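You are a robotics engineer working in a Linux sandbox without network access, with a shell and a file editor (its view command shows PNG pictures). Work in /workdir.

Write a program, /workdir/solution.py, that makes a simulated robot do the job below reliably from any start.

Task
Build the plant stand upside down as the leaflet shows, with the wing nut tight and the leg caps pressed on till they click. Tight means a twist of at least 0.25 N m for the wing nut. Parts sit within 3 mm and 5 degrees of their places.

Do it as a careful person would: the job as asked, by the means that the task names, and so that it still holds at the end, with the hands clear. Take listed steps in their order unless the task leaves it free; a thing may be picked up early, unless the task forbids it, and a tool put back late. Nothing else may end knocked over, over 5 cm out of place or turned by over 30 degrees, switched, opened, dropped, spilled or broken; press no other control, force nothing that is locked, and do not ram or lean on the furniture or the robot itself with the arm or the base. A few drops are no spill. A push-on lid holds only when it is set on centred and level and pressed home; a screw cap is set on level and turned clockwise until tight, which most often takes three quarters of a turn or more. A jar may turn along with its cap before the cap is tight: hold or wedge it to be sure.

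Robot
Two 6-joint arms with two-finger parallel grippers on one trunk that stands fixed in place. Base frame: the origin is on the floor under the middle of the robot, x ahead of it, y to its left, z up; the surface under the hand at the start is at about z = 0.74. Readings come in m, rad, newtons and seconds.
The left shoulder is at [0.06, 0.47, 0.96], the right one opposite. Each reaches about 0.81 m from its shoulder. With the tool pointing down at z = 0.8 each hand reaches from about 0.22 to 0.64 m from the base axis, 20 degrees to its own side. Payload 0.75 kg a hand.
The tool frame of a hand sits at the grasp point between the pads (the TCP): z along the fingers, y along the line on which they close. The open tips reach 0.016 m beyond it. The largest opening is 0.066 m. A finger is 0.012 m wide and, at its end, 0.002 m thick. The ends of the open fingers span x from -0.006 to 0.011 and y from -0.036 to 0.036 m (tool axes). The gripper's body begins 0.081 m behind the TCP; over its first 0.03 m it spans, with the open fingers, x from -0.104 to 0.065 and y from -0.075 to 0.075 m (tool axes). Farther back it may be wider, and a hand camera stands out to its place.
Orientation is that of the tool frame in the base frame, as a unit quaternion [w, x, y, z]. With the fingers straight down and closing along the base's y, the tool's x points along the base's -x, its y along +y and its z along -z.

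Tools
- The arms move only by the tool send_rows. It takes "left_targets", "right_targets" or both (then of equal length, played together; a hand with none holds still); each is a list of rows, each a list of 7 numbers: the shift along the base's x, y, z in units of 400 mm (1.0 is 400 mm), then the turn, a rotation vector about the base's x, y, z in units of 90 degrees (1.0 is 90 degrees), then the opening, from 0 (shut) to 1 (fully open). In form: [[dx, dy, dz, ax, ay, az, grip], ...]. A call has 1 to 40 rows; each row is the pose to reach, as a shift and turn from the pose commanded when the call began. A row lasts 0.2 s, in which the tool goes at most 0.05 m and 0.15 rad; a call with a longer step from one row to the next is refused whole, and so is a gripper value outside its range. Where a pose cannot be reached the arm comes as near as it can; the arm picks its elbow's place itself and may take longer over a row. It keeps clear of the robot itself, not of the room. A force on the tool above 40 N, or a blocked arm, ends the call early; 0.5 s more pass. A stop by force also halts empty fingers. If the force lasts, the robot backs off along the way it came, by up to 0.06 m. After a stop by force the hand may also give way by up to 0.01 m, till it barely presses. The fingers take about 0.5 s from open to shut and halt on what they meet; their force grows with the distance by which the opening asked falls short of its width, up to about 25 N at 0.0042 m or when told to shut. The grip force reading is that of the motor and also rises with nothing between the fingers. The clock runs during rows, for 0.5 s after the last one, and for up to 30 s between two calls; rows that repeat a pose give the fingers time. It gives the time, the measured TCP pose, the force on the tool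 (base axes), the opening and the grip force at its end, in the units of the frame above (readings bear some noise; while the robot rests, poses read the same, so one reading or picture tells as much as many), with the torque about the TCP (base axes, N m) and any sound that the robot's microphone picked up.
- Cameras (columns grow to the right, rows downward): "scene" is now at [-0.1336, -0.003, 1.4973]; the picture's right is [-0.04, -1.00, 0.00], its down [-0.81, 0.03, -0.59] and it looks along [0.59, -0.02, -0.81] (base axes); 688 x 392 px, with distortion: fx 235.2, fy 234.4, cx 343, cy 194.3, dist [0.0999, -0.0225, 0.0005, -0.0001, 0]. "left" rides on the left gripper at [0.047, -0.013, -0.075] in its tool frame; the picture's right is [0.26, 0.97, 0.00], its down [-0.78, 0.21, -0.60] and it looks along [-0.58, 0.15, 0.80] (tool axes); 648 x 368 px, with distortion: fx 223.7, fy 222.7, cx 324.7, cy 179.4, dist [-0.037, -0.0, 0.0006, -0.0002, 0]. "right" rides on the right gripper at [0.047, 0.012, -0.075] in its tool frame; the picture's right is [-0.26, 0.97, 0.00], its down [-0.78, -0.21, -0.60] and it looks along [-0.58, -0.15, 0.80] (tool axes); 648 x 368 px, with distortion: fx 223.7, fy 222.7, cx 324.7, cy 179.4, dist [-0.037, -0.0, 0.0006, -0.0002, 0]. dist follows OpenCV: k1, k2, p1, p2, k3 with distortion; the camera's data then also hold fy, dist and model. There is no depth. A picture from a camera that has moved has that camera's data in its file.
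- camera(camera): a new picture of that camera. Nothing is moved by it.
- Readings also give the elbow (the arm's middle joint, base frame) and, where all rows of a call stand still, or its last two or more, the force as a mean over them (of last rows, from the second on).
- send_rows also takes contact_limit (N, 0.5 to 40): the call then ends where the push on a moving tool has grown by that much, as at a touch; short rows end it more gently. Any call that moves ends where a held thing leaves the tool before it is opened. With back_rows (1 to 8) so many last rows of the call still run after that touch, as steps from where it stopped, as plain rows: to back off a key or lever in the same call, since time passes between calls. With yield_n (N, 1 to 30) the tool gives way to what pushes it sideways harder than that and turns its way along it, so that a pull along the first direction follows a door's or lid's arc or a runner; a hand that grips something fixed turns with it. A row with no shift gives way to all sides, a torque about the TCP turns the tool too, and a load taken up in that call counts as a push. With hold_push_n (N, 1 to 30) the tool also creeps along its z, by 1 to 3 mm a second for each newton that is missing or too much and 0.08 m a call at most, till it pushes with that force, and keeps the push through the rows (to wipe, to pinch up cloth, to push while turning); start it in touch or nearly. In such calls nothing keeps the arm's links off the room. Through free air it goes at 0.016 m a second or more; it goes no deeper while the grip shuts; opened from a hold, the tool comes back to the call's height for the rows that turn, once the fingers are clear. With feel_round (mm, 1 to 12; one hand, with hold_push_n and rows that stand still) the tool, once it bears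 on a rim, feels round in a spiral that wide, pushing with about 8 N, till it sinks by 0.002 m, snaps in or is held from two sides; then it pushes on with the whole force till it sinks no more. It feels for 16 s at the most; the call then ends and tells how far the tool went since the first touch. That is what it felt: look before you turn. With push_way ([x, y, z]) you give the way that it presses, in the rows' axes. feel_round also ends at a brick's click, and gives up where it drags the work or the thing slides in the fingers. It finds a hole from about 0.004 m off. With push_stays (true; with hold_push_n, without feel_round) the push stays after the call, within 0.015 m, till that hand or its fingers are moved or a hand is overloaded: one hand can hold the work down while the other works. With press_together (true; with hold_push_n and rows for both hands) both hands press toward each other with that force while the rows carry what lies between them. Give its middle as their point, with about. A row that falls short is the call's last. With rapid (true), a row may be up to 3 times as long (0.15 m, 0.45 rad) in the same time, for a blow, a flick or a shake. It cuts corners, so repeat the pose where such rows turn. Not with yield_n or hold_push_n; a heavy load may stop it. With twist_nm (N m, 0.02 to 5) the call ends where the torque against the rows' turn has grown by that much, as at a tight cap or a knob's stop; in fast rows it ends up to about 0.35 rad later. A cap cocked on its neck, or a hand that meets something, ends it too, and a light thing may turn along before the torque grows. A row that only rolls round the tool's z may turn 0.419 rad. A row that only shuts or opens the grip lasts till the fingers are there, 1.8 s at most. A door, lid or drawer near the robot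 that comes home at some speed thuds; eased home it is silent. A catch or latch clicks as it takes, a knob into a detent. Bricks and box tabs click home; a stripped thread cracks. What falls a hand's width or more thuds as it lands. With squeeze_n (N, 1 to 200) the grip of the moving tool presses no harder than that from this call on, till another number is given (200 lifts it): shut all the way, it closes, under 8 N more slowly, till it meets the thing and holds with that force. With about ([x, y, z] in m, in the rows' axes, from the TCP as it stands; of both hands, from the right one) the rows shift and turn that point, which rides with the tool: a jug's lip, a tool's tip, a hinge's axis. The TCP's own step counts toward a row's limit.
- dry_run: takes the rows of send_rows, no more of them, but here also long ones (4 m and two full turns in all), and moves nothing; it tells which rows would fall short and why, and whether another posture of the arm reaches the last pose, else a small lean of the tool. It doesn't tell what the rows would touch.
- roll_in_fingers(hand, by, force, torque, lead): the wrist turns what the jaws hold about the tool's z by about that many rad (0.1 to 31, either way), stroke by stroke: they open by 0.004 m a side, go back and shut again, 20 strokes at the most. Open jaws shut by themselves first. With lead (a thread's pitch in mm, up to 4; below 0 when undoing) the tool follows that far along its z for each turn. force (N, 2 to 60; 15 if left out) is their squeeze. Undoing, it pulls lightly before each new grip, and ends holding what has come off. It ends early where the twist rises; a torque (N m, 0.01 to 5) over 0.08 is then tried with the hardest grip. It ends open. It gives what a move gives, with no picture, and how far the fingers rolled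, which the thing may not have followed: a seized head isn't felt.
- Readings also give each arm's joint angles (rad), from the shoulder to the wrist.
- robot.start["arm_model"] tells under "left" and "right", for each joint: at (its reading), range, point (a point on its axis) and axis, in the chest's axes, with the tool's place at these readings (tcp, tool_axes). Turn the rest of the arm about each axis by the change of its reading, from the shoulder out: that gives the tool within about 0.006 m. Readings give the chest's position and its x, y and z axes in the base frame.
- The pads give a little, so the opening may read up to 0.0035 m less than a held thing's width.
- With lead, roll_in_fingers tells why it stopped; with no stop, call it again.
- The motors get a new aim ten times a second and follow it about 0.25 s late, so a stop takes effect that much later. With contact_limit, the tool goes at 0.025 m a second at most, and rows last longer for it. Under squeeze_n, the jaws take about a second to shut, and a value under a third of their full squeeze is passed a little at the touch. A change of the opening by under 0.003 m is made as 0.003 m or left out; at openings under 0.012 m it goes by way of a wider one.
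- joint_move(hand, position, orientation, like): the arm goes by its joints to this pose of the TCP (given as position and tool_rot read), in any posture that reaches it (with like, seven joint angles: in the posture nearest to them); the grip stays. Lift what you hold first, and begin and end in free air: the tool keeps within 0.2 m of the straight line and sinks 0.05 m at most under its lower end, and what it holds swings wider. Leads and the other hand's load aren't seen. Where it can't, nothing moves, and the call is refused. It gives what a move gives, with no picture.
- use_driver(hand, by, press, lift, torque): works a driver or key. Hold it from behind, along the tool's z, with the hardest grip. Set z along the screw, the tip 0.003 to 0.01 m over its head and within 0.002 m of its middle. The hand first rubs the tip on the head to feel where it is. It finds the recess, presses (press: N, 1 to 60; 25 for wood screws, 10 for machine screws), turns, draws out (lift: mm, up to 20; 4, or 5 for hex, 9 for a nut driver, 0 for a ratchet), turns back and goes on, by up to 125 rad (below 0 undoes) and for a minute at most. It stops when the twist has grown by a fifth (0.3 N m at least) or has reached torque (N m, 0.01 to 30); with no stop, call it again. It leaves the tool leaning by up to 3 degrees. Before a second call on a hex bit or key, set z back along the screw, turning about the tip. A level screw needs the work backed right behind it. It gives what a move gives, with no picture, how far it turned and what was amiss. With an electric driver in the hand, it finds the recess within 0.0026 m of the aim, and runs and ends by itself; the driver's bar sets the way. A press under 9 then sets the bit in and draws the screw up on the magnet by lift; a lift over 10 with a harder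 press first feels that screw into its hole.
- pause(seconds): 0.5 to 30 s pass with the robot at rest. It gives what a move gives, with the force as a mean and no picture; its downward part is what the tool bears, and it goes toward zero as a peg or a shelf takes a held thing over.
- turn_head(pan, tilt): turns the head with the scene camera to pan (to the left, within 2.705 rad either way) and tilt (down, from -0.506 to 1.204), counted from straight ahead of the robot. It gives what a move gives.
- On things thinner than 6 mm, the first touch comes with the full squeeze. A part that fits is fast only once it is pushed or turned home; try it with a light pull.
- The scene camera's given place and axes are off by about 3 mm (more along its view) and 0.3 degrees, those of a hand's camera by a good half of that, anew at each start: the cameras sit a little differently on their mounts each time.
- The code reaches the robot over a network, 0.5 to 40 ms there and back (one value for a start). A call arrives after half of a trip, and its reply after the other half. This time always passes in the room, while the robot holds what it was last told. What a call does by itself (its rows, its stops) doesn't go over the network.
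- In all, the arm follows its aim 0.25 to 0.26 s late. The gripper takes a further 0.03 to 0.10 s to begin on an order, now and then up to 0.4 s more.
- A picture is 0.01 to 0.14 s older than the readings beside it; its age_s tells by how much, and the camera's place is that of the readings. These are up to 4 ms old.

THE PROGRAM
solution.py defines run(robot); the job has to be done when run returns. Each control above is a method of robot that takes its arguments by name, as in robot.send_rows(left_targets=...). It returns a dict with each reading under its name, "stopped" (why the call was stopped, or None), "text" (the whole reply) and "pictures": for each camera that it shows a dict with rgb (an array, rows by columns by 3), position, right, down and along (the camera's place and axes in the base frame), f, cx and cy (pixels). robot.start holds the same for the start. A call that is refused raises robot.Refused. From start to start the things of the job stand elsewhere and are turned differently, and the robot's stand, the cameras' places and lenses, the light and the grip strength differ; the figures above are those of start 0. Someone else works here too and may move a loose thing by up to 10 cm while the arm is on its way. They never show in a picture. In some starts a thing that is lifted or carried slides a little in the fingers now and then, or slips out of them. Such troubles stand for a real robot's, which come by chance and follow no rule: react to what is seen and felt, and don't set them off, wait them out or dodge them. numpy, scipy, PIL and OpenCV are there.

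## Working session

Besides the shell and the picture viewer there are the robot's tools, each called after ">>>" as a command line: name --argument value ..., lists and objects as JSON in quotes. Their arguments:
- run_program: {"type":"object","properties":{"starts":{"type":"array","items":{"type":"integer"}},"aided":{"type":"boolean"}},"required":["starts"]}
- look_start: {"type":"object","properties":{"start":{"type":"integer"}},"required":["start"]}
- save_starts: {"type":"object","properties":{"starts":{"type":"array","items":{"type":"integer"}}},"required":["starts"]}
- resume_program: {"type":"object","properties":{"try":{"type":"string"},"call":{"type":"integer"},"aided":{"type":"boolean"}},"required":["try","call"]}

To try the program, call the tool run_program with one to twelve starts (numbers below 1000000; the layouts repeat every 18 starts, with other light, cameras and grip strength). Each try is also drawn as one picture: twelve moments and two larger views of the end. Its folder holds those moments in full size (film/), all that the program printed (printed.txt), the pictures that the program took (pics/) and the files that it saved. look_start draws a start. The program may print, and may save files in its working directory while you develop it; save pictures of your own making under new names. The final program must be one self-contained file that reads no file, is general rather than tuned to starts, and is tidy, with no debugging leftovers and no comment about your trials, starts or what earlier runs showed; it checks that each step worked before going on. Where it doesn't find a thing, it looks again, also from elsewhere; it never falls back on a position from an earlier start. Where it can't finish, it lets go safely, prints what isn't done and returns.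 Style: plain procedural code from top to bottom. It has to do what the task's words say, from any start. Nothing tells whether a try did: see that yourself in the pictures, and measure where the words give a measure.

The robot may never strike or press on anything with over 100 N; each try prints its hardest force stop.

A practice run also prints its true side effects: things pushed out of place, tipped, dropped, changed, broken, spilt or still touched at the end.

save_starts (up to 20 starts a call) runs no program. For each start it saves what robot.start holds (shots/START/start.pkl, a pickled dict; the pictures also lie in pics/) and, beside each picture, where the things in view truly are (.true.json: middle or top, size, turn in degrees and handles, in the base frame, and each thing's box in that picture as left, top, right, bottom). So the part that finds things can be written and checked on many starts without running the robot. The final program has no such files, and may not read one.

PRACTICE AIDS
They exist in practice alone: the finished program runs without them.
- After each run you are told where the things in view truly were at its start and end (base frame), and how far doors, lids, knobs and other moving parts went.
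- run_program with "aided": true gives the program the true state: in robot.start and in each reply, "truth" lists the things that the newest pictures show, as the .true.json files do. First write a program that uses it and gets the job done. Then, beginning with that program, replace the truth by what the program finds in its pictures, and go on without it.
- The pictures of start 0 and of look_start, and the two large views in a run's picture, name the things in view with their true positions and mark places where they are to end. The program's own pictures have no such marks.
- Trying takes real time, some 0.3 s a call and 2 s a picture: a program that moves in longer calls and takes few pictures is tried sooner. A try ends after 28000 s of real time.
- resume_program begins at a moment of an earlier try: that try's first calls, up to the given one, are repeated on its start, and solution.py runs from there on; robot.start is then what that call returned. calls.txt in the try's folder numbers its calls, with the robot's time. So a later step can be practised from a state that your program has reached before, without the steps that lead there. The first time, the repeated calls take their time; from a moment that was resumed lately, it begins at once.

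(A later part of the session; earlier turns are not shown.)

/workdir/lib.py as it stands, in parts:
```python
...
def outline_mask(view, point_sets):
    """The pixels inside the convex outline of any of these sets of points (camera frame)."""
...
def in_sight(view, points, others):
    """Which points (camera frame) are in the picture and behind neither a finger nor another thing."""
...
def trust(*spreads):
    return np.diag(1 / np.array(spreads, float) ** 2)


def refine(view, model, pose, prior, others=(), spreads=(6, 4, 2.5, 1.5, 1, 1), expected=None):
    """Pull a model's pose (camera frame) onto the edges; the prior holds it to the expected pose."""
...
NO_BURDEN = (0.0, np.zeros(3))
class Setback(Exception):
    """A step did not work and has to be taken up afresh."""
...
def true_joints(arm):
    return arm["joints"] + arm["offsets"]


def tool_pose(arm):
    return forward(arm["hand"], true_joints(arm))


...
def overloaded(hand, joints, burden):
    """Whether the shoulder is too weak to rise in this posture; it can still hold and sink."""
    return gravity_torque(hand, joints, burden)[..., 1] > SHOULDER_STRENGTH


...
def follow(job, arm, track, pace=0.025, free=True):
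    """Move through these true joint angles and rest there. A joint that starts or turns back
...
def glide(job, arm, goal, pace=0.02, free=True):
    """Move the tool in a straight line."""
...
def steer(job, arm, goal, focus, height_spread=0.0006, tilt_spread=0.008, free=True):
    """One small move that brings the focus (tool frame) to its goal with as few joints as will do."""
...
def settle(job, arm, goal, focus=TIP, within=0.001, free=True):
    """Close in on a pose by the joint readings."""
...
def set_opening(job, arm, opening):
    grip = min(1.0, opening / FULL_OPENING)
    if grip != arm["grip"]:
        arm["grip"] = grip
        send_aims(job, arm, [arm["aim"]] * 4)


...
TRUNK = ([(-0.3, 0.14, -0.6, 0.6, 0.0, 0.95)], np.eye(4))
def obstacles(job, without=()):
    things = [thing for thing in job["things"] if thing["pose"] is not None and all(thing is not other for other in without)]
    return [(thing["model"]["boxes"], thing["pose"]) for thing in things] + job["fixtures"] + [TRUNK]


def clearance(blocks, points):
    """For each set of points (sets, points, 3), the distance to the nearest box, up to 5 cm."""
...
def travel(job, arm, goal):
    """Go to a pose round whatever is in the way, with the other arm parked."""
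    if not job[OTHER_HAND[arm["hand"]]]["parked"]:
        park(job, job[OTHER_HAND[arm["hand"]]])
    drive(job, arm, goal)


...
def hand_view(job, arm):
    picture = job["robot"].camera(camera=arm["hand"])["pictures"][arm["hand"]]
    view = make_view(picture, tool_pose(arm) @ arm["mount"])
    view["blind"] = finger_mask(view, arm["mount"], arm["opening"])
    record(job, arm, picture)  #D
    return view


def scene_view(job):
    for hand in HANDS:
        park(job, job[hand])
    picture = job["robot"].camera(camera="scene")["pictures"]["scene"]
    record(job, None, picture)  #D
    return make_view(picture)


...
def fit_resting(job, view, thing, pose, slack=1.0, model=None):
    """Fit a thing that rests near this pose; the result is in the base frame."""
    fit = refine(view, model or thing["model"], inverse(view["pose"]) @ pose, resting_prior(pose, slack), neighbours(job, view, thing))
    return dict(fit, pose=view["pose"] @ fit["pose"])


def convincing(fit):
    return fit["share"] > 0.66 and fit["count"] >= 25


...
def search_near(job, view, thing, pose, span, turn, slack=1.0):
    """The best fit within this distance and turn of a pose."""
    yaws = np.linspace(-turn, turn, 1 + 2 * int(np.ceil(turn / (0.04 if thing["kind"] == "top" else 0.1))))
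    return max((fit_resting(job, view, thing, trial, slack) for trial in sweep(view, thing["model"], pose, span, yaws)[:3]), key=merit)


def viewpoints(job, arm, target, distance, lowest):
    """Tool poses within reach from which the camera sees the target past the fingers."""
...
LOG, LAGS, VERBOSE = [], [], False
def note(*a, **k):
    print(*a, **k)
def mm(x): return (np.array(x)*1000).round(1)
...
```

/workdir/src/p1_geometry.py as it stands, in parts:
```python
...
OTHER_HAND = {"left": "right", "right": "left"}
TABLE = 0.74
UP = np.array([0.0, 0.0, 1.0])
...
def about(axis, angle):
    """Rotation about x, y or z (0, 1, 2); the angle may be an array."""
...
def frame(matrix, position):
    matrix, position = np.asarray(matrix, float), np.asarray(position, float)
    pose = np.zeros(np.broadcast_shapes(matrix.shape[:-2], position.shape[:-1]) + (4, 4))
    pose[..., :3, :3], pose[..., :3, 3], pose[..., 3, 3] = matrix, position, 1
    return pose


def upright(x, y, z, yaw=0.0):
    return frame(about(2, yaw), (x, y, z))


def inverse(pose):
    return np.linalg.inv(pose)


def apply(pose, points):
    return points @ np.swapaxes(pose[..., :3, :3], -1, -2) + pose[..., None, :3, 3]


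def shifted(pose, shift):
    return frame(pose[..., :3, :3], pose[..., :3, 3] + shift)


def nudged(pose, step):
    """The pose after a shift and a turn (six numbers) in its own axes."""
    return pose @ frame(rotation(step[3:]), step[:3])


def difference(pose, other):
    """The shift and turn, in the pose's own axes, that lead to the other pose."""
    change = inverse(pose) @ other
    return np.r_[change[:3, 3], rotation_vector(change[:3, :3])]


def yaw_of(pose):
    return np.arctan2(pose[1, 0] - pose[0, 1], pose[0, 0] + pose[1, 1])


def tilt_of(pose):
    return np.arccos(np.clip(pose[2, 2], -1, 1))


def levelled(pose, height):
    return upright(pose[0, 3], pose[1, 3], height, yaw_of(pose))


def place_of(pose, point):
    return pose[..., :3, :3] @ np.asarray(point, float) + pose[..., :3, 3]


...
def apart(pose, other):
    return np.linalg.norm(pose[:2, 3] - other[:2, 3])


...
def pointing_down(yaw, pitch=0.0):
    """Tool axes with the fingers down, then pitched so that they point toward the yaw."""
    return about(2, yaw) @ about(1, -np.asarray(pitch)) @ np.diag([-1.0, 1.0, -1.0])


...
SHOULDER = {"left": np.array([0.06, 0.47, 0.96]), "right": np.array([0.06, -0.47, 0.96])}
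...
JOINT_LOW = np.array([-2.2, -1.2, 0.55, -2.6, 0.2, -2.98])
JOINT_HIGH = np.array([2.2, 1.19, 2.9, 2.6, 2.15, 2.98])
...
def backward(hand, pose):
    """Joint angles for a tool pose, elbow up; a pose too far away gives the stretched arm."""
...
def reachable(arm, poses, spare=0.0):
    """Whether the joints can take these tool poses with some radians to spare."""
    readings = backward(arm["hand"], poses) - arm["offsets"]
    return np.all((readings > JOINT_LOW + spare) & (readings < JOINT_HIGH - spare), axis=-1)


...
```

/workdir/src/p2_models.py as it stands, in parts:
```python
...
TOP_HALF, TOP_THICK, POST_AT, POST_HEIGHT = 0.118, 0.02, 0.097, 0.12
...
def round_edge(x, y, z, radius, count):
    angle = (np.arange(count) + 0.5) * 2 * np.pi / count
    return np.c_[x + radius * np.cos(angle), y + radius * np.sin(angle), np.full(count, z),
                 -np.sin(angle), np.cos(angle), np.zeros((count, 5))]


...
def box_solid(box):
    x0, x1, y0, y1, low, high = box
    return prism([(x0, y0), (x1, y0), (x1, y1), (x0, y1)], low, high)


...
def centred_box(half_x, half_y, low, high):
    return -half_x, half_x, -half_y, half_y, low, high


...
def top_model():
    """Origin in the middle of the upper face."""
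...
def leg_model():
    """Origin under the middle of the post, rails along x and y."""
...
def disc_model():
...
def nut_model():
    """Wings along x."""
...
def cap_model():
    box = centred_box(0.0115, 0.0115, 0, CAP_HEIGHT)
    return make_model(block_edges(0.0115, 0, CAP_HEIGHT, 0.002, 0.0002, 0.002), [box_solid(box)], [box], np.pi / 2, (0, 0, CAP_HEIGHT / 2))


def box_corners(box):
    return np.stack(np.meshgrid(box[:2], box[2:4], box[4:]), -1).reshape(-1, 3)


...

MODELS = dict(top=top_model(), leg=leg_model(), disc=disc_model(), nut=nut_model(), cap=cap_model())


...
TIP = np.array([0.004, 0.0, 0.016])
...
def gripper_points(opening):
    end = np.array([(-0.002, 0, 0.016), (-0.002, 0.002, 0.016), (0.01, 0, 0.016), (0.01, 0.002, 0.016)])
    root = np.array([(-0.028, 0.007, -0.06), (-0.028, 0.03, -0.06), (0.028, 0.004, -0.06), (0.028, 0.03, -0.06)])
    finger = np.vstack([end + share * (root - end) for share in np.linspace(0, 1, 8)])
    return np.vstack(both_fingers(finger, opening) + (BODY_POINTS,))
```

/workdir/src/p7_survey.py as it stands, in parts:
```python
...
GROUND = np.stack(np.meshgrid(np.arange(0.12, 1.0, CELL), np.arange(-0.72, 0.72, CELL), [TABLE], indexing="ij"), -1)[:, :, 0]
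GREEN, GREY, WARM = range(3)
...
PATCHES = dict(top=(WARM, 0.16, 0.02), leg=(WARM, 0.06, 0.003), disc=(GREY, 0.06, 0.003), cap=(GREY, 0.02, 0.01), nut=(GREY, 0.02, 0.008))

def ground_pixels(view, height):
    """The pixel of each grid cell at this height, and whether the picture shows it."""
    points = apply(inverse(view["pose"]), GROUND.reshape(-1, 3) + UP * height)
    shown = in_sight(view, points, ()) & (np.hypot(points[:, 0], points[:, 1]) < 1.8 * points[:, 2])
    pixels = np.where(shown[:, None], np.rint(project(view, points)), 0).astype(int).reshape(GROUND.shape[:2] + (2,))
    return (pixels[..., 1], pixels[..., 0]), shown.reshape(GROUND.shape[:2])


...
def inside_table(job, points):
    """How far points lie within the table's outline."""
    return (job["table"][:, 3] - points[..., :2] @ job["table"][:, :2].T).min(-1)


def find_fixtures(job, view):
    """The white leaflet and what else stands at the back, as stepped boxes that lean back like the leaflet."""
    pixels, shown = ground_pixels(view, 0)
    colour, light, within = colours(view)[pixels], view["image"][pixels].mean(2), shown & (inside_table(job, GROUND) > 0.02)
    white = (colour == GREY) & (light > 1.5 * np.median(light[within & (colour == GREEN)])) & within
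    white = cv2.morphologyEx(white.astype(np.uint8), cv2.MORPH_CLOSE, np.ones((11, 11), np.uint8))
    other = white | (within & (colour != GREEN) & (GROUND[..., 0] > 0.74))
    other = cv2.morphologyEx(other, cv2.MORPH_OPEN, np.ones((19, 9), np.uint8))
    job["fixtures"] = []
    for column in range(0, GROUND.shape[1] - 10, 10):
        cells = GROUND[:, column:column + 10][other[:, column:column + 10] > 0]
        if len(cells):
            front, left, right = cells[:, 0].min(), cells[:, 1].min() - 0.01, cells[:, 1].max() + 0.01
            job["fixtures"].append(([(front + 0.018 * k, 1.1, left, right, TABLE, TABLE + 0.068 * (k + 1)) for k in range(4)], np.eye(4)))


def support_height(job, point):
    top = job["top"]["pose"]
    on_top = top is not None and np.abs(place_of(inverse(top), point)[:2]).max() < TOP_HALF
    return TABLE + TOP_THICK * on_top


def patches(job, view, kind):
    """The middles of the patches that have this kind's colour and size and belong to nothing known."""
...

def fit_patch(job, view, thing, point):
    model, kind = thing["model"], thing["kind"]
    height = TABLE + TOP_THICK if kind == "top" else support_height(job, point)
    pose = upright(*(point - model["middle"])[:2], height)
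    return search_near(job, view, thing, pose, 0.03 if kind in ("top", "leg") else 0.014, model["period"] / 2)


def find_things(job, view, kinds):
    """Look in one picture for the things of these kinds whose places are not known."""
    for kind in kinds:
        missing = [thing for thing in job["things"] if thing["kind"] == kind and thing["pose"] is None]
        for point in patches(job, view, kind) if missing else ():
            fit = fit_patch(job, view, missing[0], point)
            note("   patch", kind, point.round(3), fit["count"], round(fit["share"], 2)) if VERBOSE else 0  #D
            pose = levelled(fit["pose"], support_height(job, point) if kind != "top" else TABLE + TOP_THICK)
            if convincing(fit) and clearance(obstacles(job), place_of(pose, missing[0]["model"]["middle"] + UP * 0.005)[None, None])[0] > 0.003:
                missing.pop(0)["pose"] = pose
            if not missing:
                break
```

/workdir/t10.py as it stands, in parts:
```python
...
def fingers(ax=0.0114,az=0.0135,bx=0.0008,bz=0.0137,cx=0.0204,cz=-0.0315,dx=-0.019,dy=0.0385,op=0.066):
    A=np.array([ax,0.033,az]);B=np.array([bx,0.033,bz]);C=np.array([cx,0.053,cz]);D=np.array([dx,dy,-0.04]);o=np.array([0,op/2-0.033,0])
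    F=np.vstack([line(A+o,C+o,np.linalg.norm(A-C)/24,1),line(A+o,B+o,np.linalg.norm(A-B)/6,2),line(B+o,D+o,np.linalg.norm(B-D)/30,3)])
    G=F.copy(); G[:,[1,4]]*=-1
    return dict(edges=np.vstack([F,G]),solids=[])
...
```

View /workdir/v/a.png

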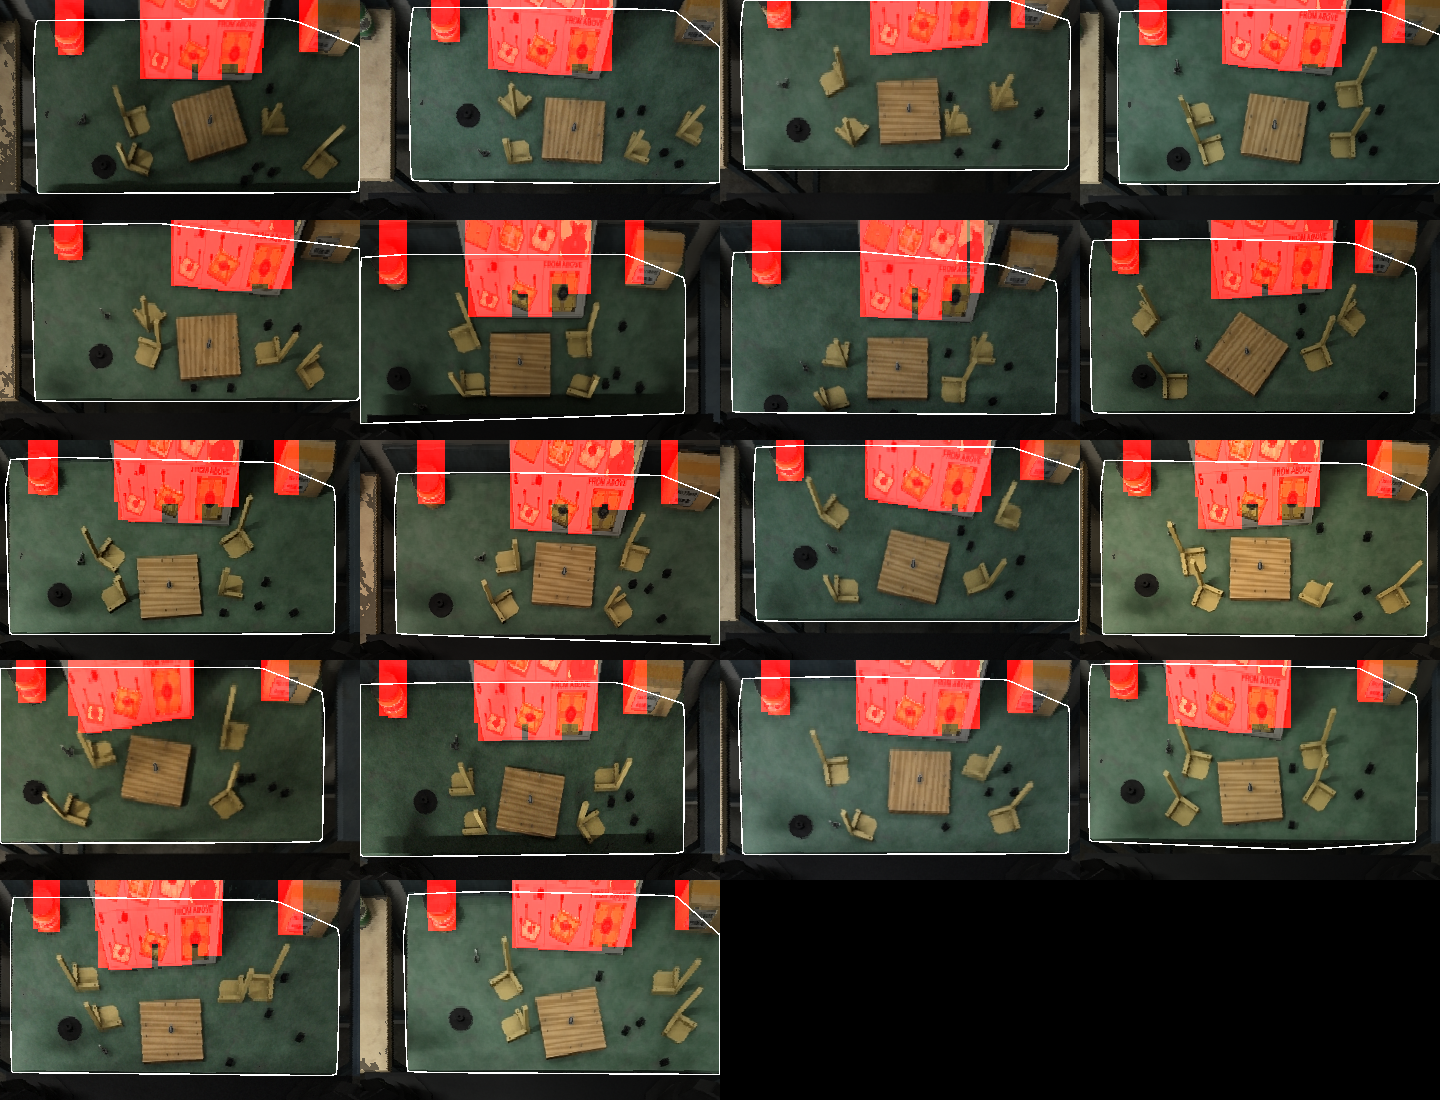

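```bash
cd /workdir; python - <<'E'
p='/workdir/src/p7_survey.py'; s=open(p).read()
s=s.replace('''    shown = in_sight(view, points, ()) & (np.hypot(points[:, 0], points[:, 1]) < 1.8 * points[:, 2])
''','''    shown = in_sight(view, points, [([box_solid(TRUNK[0][0])], inverse(view["pose"]))])
    shown &= np.hypot(points[:, 0], points[:, 1]) < 1.8 * points[:, 2]
''')
s=s.replace('''    other = white | (within & (colour != GREEN) & (GROUND[..., 0] > 0.74))
    other = cv2.morphologyEx(other, cv2.MORPH_OPEN, np.ones((19, 9), np.uint8))
''','''    other = cv2.morphologyEx(white | (within & (colour != GREEN) & (GROUND[..., 0] > 0.74)), cv2.MORPH_OPEN, np.ones((13, 7), np.uint8))
    for outline in cv2.findContours(other, cv2.RETR_EXTERNAL, cv2.CHAIN_APPROX_SIMPLE)[0]:
        cv2.fillConvexPoly(other, cv2.convexHull(outline), 1)
''')
i=s.index('def fit_patch')
s=s[:i]+'''def fit_patch(job, view, thing, point):
    """The best fit to a patch, in any of the ways that the thing can lie."""
    model, kind = thing["model"], thing["kind"]
    floor = TABLE + TOP_THICK if kind == "top" else support_height(job, point)
    fits = []
    for rest in RESTS[kind] if thing["dropped"] else RESTS[kind][:1]:
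        pose = shifted(rest, np.r_[(point - place_of(rest, model["middle"]))[:2], floor])
        turn = model["period"] / 2 if tilt_of(rest) < 0.01 else np.pi
        fits.append(search_near(job, view, thing, pose, 0.03 if kind in ("top", "leg") else 0.014, turn, 1 + 4 * thing["dropped"]))
    return max(fits, key=merit)


def at_rest(job, thing, pose):
    """A fitted pose, set exactly level on its support if it nearly is."""
    middle = place_of(pose, thing["model"]["middle"])
    floor = TABLE + TOP_THICK if thing["kind"] == "top" else support_height(job, middle)
    return levelled(pose, floor) if tilt_of(pose) < 0.05 and abs(pose[2, 3] - floor) < 0.006 else pose


def contrast(view, thing, pose):
    """The brightness of a thing over that of its surroundings."""
    inner = outline_mask(view, [apply(inverse(view["pose"]) @ pose, box_corners(box)) for box in thing["model"]["boxes"]])
    ring = cv2.dilate(inner, np.ones((13, 13), np.uint8)) > cv2.dilate(inner, np.ones((5, 5), np.uint8))
    light = view["image"].mean(2) + 3
    return np.percentile(light[inner > 0], 70) / np.percentile(light[ring], 70) if inner.any() and ring.any() else 1.0


def find_things(job, view, kinds, farthest=np.inf):
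    """Look in one picture for the things of these kinds whose places are not known."""
    for kind in kinds:
        missing = [thing for thing in job["things"] if thing["kind"] == kind and thing["pose"] is None]
        for point in patches(job, view, kind) if missing else ():
            if not missing or np.linalg.norm(point - view["pose"][:3, 3]) > farthest:
                continue
            fit = fit_patch(job, view, missing[0], point)
            pose = at_rest(job, missing[0], fit["pose"])
            note("   patch", kind, point.round(3), fit["count"], round(fit["share"], 2), round(contrast(view, missing[0], pose), 2)) if VERBOSE else 0  #D
            if not convincing(fit) or clearance(obstacles(job), place_of(pose, missing[0]["model"]["middle"])[None, None])[0] < 0:
                continue
            if kind not in ("cap", "nut") or (kind == "cap") == (contrast(view, missing[0], pose) < 0.62):
                note("  found", kind, pose[:3, 3].round(3), round(np.degrees(yaw_of(pose))), "tilt", round(tilt_of(pose), 2), fit["count"], round(fit["share"], 2))  #D
                missing.pop(0)["pose"] = pose


def look_toward(job, arm, target, distance):
    """Take a picture of a place from somewhere above it; each time from a little elsewhere."""
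    poses = np.concatenate([viewpoints(job, arm, target, distance + more, TABLE + 0.06) for more in (0, 0.06)])
    if len(poses) == 0:
        return None
    rays = target - place_of(poses, arm["mount"][:3, 3])
    slant = np.hypot(rays[:, 0], rays[:, 1]) / -rays[:, 2]
    effort = np.abs(backward(arm["hand"], poses) - true_joints(arm)) @ (0.5, 0.5, 0.5, 0.2, 0.2, 0.1)
    travel(job, arm, poses[(effort + slant + 3 * np.linalg.norm(rays, axis=1) + 0.5 * job["chance"].random(len(poses))).argmin()])
    return hand_view(job, arm)


def nearer_arm(job, place):
    return job["left" if place[1] > 0 else "right"]


def find_missing(job, kinds):
    """Find the things of these kinds: where they were last, then all over the table."""
    def missing():
        return [thing for thing in job["things"] if thing["kind"] in kinds and thing["pose"] is None]

    def search(target, distance):
        view = look_toward(job, nearer_arm(job, target), target, distance)
        if view:
            find_things(job, view, list(PATCHES), 0.45)

    for thing in missing():
        for distance in (0.2, 0.26):
            if thing["pose"] is None and thing["last place"] is not None:
                search(np.r_[thing["last place"][:2], TABLE], distance)
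    if any(thing["kind"] in ("top", "leg", "disc") for thing in missing()):
        find_things(job, scene_view(job), ("top", "leg", "disc"))
    for x, y in LOOKOUTS:
        if missing():
            search(np.array([x, y, TABLE]), 0.3)
    if missing():
        raise Setback("the %s is not to be seen" % missing()[0]["kind"])


def lose(thing, place=None):
    thing.update({"last place": thing["pose"][:3, 3] if place is None else place, "pose": None})


def see_again(job, view, thing, model=None):
    """The pose of a known thing as this picture shows it. If it has moved, the plan is void."""
    fit = fit_resting(job, view, thing, thing["pose"], model=model)
    if not convincing(fit) or fit["share"] < 0.8:
        fit = max(fit, search_near(job, view, thing, thing["pose"], 0.02, 0.3), key=merit)
    note("  see", thing["kind"], fit["count"], round(fit["share"], 2), mm(difference(thing["pose"], fit["pose"]))) if not convincing(fit) or VERBOSE else 0  #D
    if not convincing(fit):
        lose(thing)
        find_things(job, view, [thing["kind"]])
        raise Setback("the %s is not where it was" % thing["kind"])
    thing["pose"] = at_rest(job, thing, fit["pose"])
    return fit["pose"]


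'''
s=s.replace('''

def ground_pixels''','''LOOKOUTS = [(0.36, -0.42), (0.54, -0.34), (0.34, -0.2), (0.5, 0.32), (0.32, 0.36), (0.27, 0.04), (0.56, 0.1), (0.56, -0.14), (0.5, -0.56)]


def ground_pixels''',1)
open(p,'w').write(s)
p='/workdir/src/p2_models.py'; s=open(p).read()
s=s.replace('''MODELS = dict(top=top_model(), leg=leg_model(), disc=disc_model(), nut=nut_model(), cap=cap_model())
''','''def lying(kind, axis, angle):
    """The pose of a part tipped about its x or y, with its lowest point at height zero."""
    axes = about(axis, angle)
    return frame(axes, -UP * (MODELS[kind]["edges"][:, :3] @ axes[2]).min() * (angle != 0))


MODELS = dict(top=top_model(), leg=leg_model(), disc=disc_model(), nut=nut_model(), cap=cap_model())
RESTS = dict(top=[np.eye(4)], leg=[np.eye(4)] + [lying("leg", axis, angle) for axis in (0, 1) for angle in (-0.2, 0.2)],
             disc=[np.eye(4), lying("disc", 0, 0.2)], nut=[np.eye(4), lying("nut", 0, 1.9)], cap=[np.eye(4)])
SEATS = [upright(0, 0, 0, k * np.pi / 2) @ upright(-POST_AT, -POST_AT, 0) for k in range(4)]
''')
open(p,'w').write(s)
E
cat > src/p8_handle.py <<'E'
# ---------------------------------------------------------------- choosing grasps
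# A grasp is a tool pose in the frame of a thing. Costs are infinite for what cannot be done.

def grasp_set(yaws, pitches, height, depth, across=0.003):
    """The pads meet on the thing's axis at this height, and the tips reach that much farther."""
    yaw, pitch = (grid.ravel() for grid in np.meshgrid(yaws, pitches))
    axes = pointing_down(yaw, pitch)
    return frame(axes, np.outer(height + 0.0015 * np.abs(np.sin(pitch)), UP) - axes @ (across, 0, TIP[2] - depth))


QUARTERS, ALL_ROUND, PITCHES = np.arange(4) * np.pi / 2, np.arange(16) * np.pi / 8, np.arange(-7, 8) * 0.15
GRASPS = dict(top=grasp_set(ALL_ROUND, PITCHES, 0.017, 0.007), leg=grasp_set(QUARTERS, PITCHES, 0.105, 0.008),
              disc=grasp_set(ALL_ROUND, PITCHES, 0.0105, 0.004), cap=grasp_set(QUARTERS, PITCHES, 0.0125, 0.004),
              nut=grasp_set((0, np.pi), PITCHES, 0.0072, 0.0035))
DRAGGING_GRASPS = grasp_set(QUARTERS, PITCHES, 0.055, 0.007)
SCREWING_GRASPS = grasp_set((0, np.pi), [0], 0.0068, 0.0035, 0.0005)
WIDTH = dict(top=0.0098, leg=0.016, disc=0.029, nut=0.0195, cap=0.023)
MASS = dict(top=0.0, leg=0.63, disc=0.06, nut=0.02, cap=0.01)
BALANCE = dict(leg=(0.02, 0.02, 0.03))
FINGER_ROOM, HOVER = 0.022, 0.045


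def backed(poses, distance):
    return shifted(poses, -distance * poses[..., :3, 2])


def burden_of(kind, grasps):
    return MASS[kind], place_of(inverse(grasps), BALANCE.get(kind, (0, 0, 0)))


def too_heavy(arm, kind, poses, grasps):
    """For tool poses with their grasps, whether the shoulder could not raise the thing there."""
    mass, centres = burden_of(kind, grasps)
    if mass < 0.3:
        return np.zeros(poses.shape[:-2], bool)
    return overloaded(arm["hand"], backward(arm["hand"], poses), (mass * 1.05, centres[..., None, :]))


def hand_costs(arm, blocks, poses, width):
    """What it costs to have the open hand at these poses, and to come and go along the fingers."""
    costs = np.full(len(poses), np.inf)
    able = reachable(arm, poses, 0.03) & reachable(arm, backed(poses, HOVER), 0.01)
    if able.any():
        poses, points = poses[able], gripper_points(width + FINGER_ROOM)
        gap = np.min([clearance(blocks, apply(backed(poses, back), points)) for back in (0, HOVER / 2, HOVER)], 0)
        floor = apply(poses, points)[..., 2].min(1) - TABLE
        joints = backward(arm["hand"], poses) - arm["offsets"]
        cramp = np.maximum(0, 0.15 - np.minimum(joints - JOINT_LOW, JOINT_HIGH - joints)).sum(1)
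        lean = np.arccos(np.clip(-poses[:, 2, 2], -1, 1))
        cost = 60 * np.maximum(0, 0.015 - gap) + 3 * cramp + 0.7 * lean + 0.05 * np.abs(joints[:, 5])
        costs[able] = np.where((gap > 0.002) & (floor > 0.0012), cost, np.inf)
    return costs


def pick_costs(job, arm, thing, grasps, lifting=True):
    poses = thing["pose"] @ grasps
    costs = hand_costs(arm, obstacles(job), poses, grip_width(thing["kind"], grasps))
    return np.where(lifting & too_heavy(arm, thing["kind"], poses, grasps), np.inf, costs)


def grip_width(kind, grasps):
    """The nut is the wider when it is taken by the tips of its wings."""
    return 0.044 if kind == "nut" and np.abs(grasps[..., 0, 1]).min() > 0.7 else WIDTH[kind]


# ---------------------------------------------------------------- picking up and setting down

def held_pose(arm):
    return tool_pose(arm) @ arm["hold"]


def holding(arm):
    return abs(arm["opening"] - arm["width"] + 0.001) < (0.008 if arm["width"] > 0.04 else 0.0036)


def check_hold(job, arm, view):
    """See how the thing sits in the fingers now: it may have slid or swung."""
    kind, camera = arm["load"]["kind"], inverse(arm["mount"])
    tilt = 0.05 if kind in ("leg", "top") else 0.006
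    prior = trust(0.003, 0.003, 0.003, tilt, tilt, 0.03)
    fit = refine(view, arm["load"]["model"], camera @ arm["hold"], prior)
    if fit["share"] < 0.7:
        slides = [frame(about(1, swing), (0, 0, slide)) for slide in (0, 0.005, 0.01) for swing in np.linspace(-0.3, 0.3, 13)]
        pivot = frame(np.eye(3), TIP - (0, 0, 0.005))
        trials = [camera @ pivot @ slide @ inverse(pivot) @ arm["hold"] for slide in slides]
        fit = max([fit] + [refine(view, arm["load"]["model"], trial, prior) for trial in trials], key=merit)
    note("  hold", kind, fit["count"], round(fit["share"], 2), mm(difference(camera @ arm["hold"], fit["pose"]))) if VERBOSE or fit["share"] < 0.7 or np.abs(difference(camera @ arm["hold"], fit["pose"]) * (1, 1, 1, 0.1, 0.1, 0.1)).max() > 0.002 else 0  #D
    if not holding(arm) or fit["share"] < 0.5:
        raise Setback("the %s does not sit well in the fingers" % kind)
    arm["hold"] = arm["mount"] @ fit["pose"]


def take_hold(job, arm, thing, grasp):
    """Go to a thing, look, and shut the fingers on it."""
    arm["width"] = grip_width(thing["kind"], grasp)
    travel(job, arm, backed(thing["pose"] @ grasp, HOVER))
    set_opening(job, arm, arm["width"] + FINGER_ROOM)
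    for _ in range(3):
        seen = see_again(job, hand_view(job, arm), thing)
        if tilt_of(thing["pose"]) < 1e-6:
            seen = levelled(seen, seen[2, 3])
        if thing["kind"] == "disc":
            seen = seen @ upright(0, 0, 0, yaw_of(inverse(seen) @ tool_pose(arm) @ inverse(grasp)))
        change = difference(tool_pose(arm), backed(seen @ grasp, HOVER))
        if np.linalg.norm(change * (1, 1, 1, 0.05, 0.05, 0.05)) < 0.008:
            break
        if np.isinf(hand_costs(arm, obstacles(job), (thing["pose"] @ grasp)[None], arm["width"])[0]):
            raise Setback("the %s needs another grasp" % thing["kind"])
        glide(job, arm, backed(seen @ grasp, HOVER))
    glide(job, arm, backed(seen @ grasp, 0.003))
    settle(job, arm, seen @ grasp)
    hold = inverse(tool_pose(arm)) @ seen
    arm.update(load=thing, hold=hold)
    set_opening(job, arm, 0)
    note(" took", arm["hand"], thing["kind"], thing["pose"][:3, 3].round(3), "lean", round(np.arccos(-tool_pose(arm)[2, 2]), 2), "op", arm["opening"], mm(difference(hold @ grasp, np.eye(4))[:3]), "call", job["calls"])  #D
    if not holding(arm):
        arm["load"] = None
        open_and_leave(job, arm)
        raise Setback("the fingers missed the %s" % thing["kind"])
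    if thing["kind"] in ("leg", "top"):
        arm["hold"] = inverse(tool_pose(arm)) @ seen


def raise_load(job, arm, height):
    """Lift straight up; where the shoulder is too weak, by the elbow."""
    arm["burden"] = burden_of(arm["load"]["kind"], inverse(arm["hold"]))
    goal = shifted(tool_pose(arm), UP * height)
    if overloaded(arm["hand"], true_joints(arm), arm["burden"]):
        for _ in range(3):
            steer(job, arm, goal, TIP, 0.0001, 0.002)
    else:
        glide(job, arm, goal)


def pick(job, arm, thing, grasp):
    take_hold(job, arm, thing, grasp)
    raise_load(job, arm, 0.015)
    check_hold(job, arm, hand_view(job, arm))


def open_and_leave(job, arm):
    set_opening(job, arm, arm["width"] + FINGER_ROOM)
    glide(job, arm, backed(tool_pose(arm), HOVER))


def let_go(job, arm):
    thing = arm["load"]
    thing["pose"] = at_rest(job, thing, held_pose(arm))
    arm.update(load=None, burden=NO_BURDEN)
    follow(job, arm, [true_joints(arm)], free=False)
    open_and_leave(job, arm)


def set_down(job, arm, spot):
    travel(job, arm, shifted(spot, UP * 0.014) @ inverse(arm["hold"]))
    check_hold(job, arm, hand_view(job, arm))
    goal = shifted(spot, -UP * 0.002) @ inverse(arm["hold"])
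    goal = shifted(goal, UP * max(0, support_height(job, spot[:3, 3]) - apply(goal, gripper_points(arm["opening"]))[:, 2].min()))
    glide(job, arm, goal, 0.008, free=False)
    steer(job, arm, goal, TIP, free=False)
    let_go(job, arm)


def slide(job, arm, spot):
    """Drag what the fingers hold over the table to a spot."""
    thing = arm["load"]
    arm["burden"] = burden_of(thing["kind"], inverse(arm["hold"]))
    goal = levelled(spot, held_pose(arm)[2, 3]) @ inverse(arm["hold"])
    for _ in range(2 + int(apart(goal, tool_pose(arm)) / 0.03)):
        step = difference(tool_pose(arm), goal)
        length = np.linalg.norm(step * (1, 1, 1, 0.1, 0.1, 0.1))
        if length < 0.006:
            break
        way = np.r_[(goal - tool_pose(arm))[:2, 3], 0] / length
        glide(job, arm, shifted(nudged(tool_pose(arm), step * min(1, 0.04 / length)), way * 0.004), 0.01, free=False)
    check_hold(job, arm, hand_view(job, arm))
    let_go(job, arm)


# ---------------------------------------------------------------- moving things to better places

def free_spots(job, thing, rest, keep_free, on_top):
    """Poses on the table, or on the bare top, at which a thing lying this way has room all round."""
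    places = GROUND[::7, ::7].reshape(-1, 3)
    size = np.linalg.norm((thing["model"]["points"] - thing["model"]["middle"])[:, :2], axis=1).max()
    places = places[(inside_table(job, places) > size + 0.02) & (places[:, 0] < 0.62)]
    ring = np.vstack([round_edge(0, 0, 0.01, radius, 16)[:, :3] for radius in (size, size / 2, 0)])
    places = places[clearance(obstacles(job, [thing]) + keep_free, places[:, None] + ring) > (0.012 if size > 0.04 else 0.028)]
    if on_top:
        raised = apply(job["top"]["pose"], round_edge(0, 0, 0, 0.06, 12)[:, :3])
        places = np.vstack([places, raised[clearance(obstacles(job, [thing, job["top"]]), raised[:, None] + ring) > 0.035]])
    tipped = shifted(rest, -place_of(rest, thing["model"]["middle"]) * (1, 1, 0))
    yaws = ALL_ROUND + yaw_of(thing["pose"])
    return (frame(about(2, yaws), places[:, None]) @ tipped).reshape(-1, 4, 4)


def sliding_room(job, arm, thing, grasp, spot):
    """The clearance on the straight way over the table."""
    start = thing["pose"] @ grasp
    poses = np.array([nudged(start, difference(start, spot @ grasp) * share) for share in np.linspace(0, 1, 16)])
    if not reachable(arm, poses).all():
        return -1.0
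    points = np.vstack([gripper_points(WIDTH[thing["kind"]]), apply(inverse(grasp), thing["model"]["points"])])
    gaps = clearance(obstacles(job, [thing]), apply(poses, points))
    return (gaps - min(gaps[0] - 0.002, 0.008)).min()


def choose_spot(job, arm, thing, grasps, costs, rest, taker, wanted, keep_free=(), sliding=False):
    """A grasp, and a spot from which the taker can then lift the thing with a wanted grasp."""
    kind, hand, middle = thing["kind"], arm["hand"], thing["model"]["middle"]
    order = np.argsort(costs)[:min(16, np.isfinite(costs).sum())]
    spots = free_spots(job, thing, rest, list(keep_free), taker is not arm and not job["built"] and kind != "leg")
    if len(order) == 0 or len(spots) == 0:
        return None
    grasps, costs, blocks = grasps[order], costs[order], obstacles(job, [thing])
    later = spots[:, None] @ wanted
    able = reachable(taker, later, 0.1)
    able[able] = ~too_heavy(taker, kind, shifted(later[able], UP * 0.02), wanted[np.nonzero(able)[1]])
    spots = spots[able.any(1) | (len(wanted) == 0)]
    before, after = backward(hand, thing["pose"] @ grasps), backward(hand, spots[:, None] @ grasps)
    places = place_of(spots, middle)
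    stretch = np.linalg.norm((places - SHOULDER[taker["hand"]])[:, :2], axis=1)
    total = costs + np.abs(after - before) @ (0, 0, 0, 0.1, 0.1, 0.6 if sliding else 0.1)
    total += (5 * np.linalg.norm(places - place_of(thing["pose"], middle), axis=1) + 6 * np.maximum(0, np.abs(stretch - 0.38) - 0.07))[:, None]
    total[~reachable(arm, spots[:, None] @ grasps, 0.05)] = np.inf
    if not sliding:
        total[too_heavy(arm, kind, thing["pose"] @ grasps, grasps) & (after[..., 1] < before[:, 1] + 0.03)] = np.inf
    best = np.argsort(total, axis=None)[:min(1500, np.isfinite(total).sum())]
    spot, grasp = np.unravel_index(best, total.shape)
    total = total.ravel()[best] + hand_costs(arm, blocks, spots[spot] @ grasps[grasp], grip_width(kind, grasps))
    for k in np.argsort(total)[:min(400, np.isfinite(total).sum())]:
        if sliding and sliding_room(job, arm, thing, grasps[grasp[k]], spots[spot[k]]) < 0:
            continue
        if len(wanted) == 0 or pick_costs(job, taker, dict(thing, pose=spots[spot[k]]), wanted, blocks).min() < 2:
            return grasps[grasp[k]], spots[spot[k]]
    return None


def relocate(job, arm, thing, taker, wanted, keep_free=(), rest=None, grasps=None):
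    """Carry a thing to a better spot, or drag it if it is too heavy out there. False if neither can be done."""
    kind, rest = thing["kind"], RESTS[thing["kind"]][0] if rest is None else rest
    grasps = GRASPS[kind] if grasps is None else grasps
    plan = choose_spot(job, arm, thing, grasps, pick_costs(job, arm, thing, grasps, lifting=len(wanted) > 0), rest, taker, wanted, keep_free)
    if plan:
        note(" relocate", arm["hand"], kind, "to", plan[1][:3, 3].round(3))  #D
        pick(job, arm, thing, plan[0])
        set_down(job, arm, plan[1])
    elif kind == "leg" and thing["pose"][2, 3] < TABLE + 0.003:
        costs = pick_costs(job, arm, thing, DRAGGING_GRASPS, lifting=False)
        plan = choose_spot(job, arm, thing, DRAGGING_GRASPS, costs, rest, taker, wanted, keep_free, sliding=True)
        if plan:
            note(" drag", arm["hand"], kind, "to", plan[1][:3, 3].round(3))  #D
            take_hold(job, arm, thing, plan[0])
            slide(job, arm, plan[1])
    if plan:
        see_again(job, hand_view(job, arm), thing)
    return plan is not None


def loose(job, kind):
    return [thing for thing in job["things"] if thing["kind"] == kind and thing["pose"] is not None]


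def reach_to(arm, thing):
    return np.linalg.norm((thing["pose"][:3, 3] - SHOULDER[arm["hand"]])[:2])


def surroundings(pose, half):
    return [centred_box(half, half, -0.1, 0.2)], pose


def put_aside(job, thing, keep_free):
    """Move a thing out of the way, with whichever arm can."""
    arm = nearer_arm(job, thing["pose"][:3, 3] + (0, 0.1 * (thing["kind"] == "cap"), 0))
    for arm in (arm, job[OTHER_HAND[arm["hand"]]]):
        if relocate(job, arm, thing, arm, GRASPS[thing["kind"]][np.abs(GRASPS[thing["kind"]][:, 2, 2]) > 0.999], keep_free):
            return True
    return False


def make_ready(job, arm, thing, wanted):
    """One move toward having a thing where this arm can lift it with a wanted grasp."""
    other, kind = job[OTHER_HAND[arm["hand"]]], thing["kind"]
    by_stand = [surroundings(job["top"]["pose"], TOP_HALF + 0.01)]
    if relocate(job, arm, thing, arm, wanted, by_stand):
        return
    if thing["pose"][2, 3] > TABLE + 0.003 and relocate(job, arm, thing, arm, wanted[:0], by_stand):
        return
    if relocate(job, other, thing, arm, GRASPS[kind][::3]):
        return
    others = [near for near in job["things"] if near is not thing and near is not job["top"] and near["pose"] is not None]
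    way = thing["pose"][:3, 3] + 0.06 * about(2, np.arctan2(*(SHOULDER[arm["hand"]] - thing["pose"][:3, 3])[1::-1]))[:, 0]
    for near in sorted(others, key=lambda near: np.linalg.norm(near["pose"][:3, 3] - way))[:3]:
        if put_aside(job, near, by_stand + [surroundings(upright(*way), 0.13)]):
            return
    raise Setback("the %s cannot be reached" % kind)


def fetch(job, arm, kind, grasps, costs):
    """Pick up a loose part with one of these grasps, the costs of whose later use are given."""
    if np.isinf(costs).all():
        raise Setback("the place of the %s is out of reach" % kind)
    for _ in range(5):
        find_missing(job, ["top"] + [kind] * (not loose(job, kind)))
        things = sorted(loose(job, kind), key=lambda thing: reach_to(arm, thing))
        on_stand = [thing for thing in things if thing["pose"][2, 3] > TABLE + 0.003]
        things = on_stand or things
        totals = np.array([costs + pick_costs(job, arm, thing, grasps) + 2 * reach_to(arm, thing) for thing in things])
        which, grasp = np.unravel_index(totals.argmin(), totals.shape)
        if np.isfinite(totals.min()) and costs[grasp] < costs.min() + 1.5:
            pick(job, arm, things[which], grasps[grasp])
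            return grasp
        make_ready(job, arm, things[0], grasps[np.argsort(costs)[:min(8, (costs < costs.min() + 1).sum())]])
    raise Setback("the %s cannot be brought within reach" % kind)


E
python - <<'E'
p='/workdir/src/p8_handle.py'; s=open(p).read()
s=s.replace('''def pick_costs(job, arm, thing, grasps, lifting=True):
    poses = thing["pose"] @ grasps
    costs = hand_costs(arm, obstacles(job), poses, grip_width(thing["kind"], grasps))
''','''def pick_costs(job, arm, thing, grasps, blocks=None, lifting=True):
    poses = thing["pose"] @ grasps
    costs = hand_costs(arm, blocks or obstacles(job), poses, grip_width(thing["kind"], grasps))
''')
open(p,'w').write(s)
p='/workdir/src/p1_geometry.py'; s=open(p).read()
s=s.replace("return pose[..., :3, :3] @ np.asarray(point, float) + pose[..., :3, 3]","return (pose[..., :3, :3] @ np.asarray(point, float)[..., None])[..., 0] + pose[..., :3, 3]")
open(p,'w').write(s)
E
```

```text
(no output)
```

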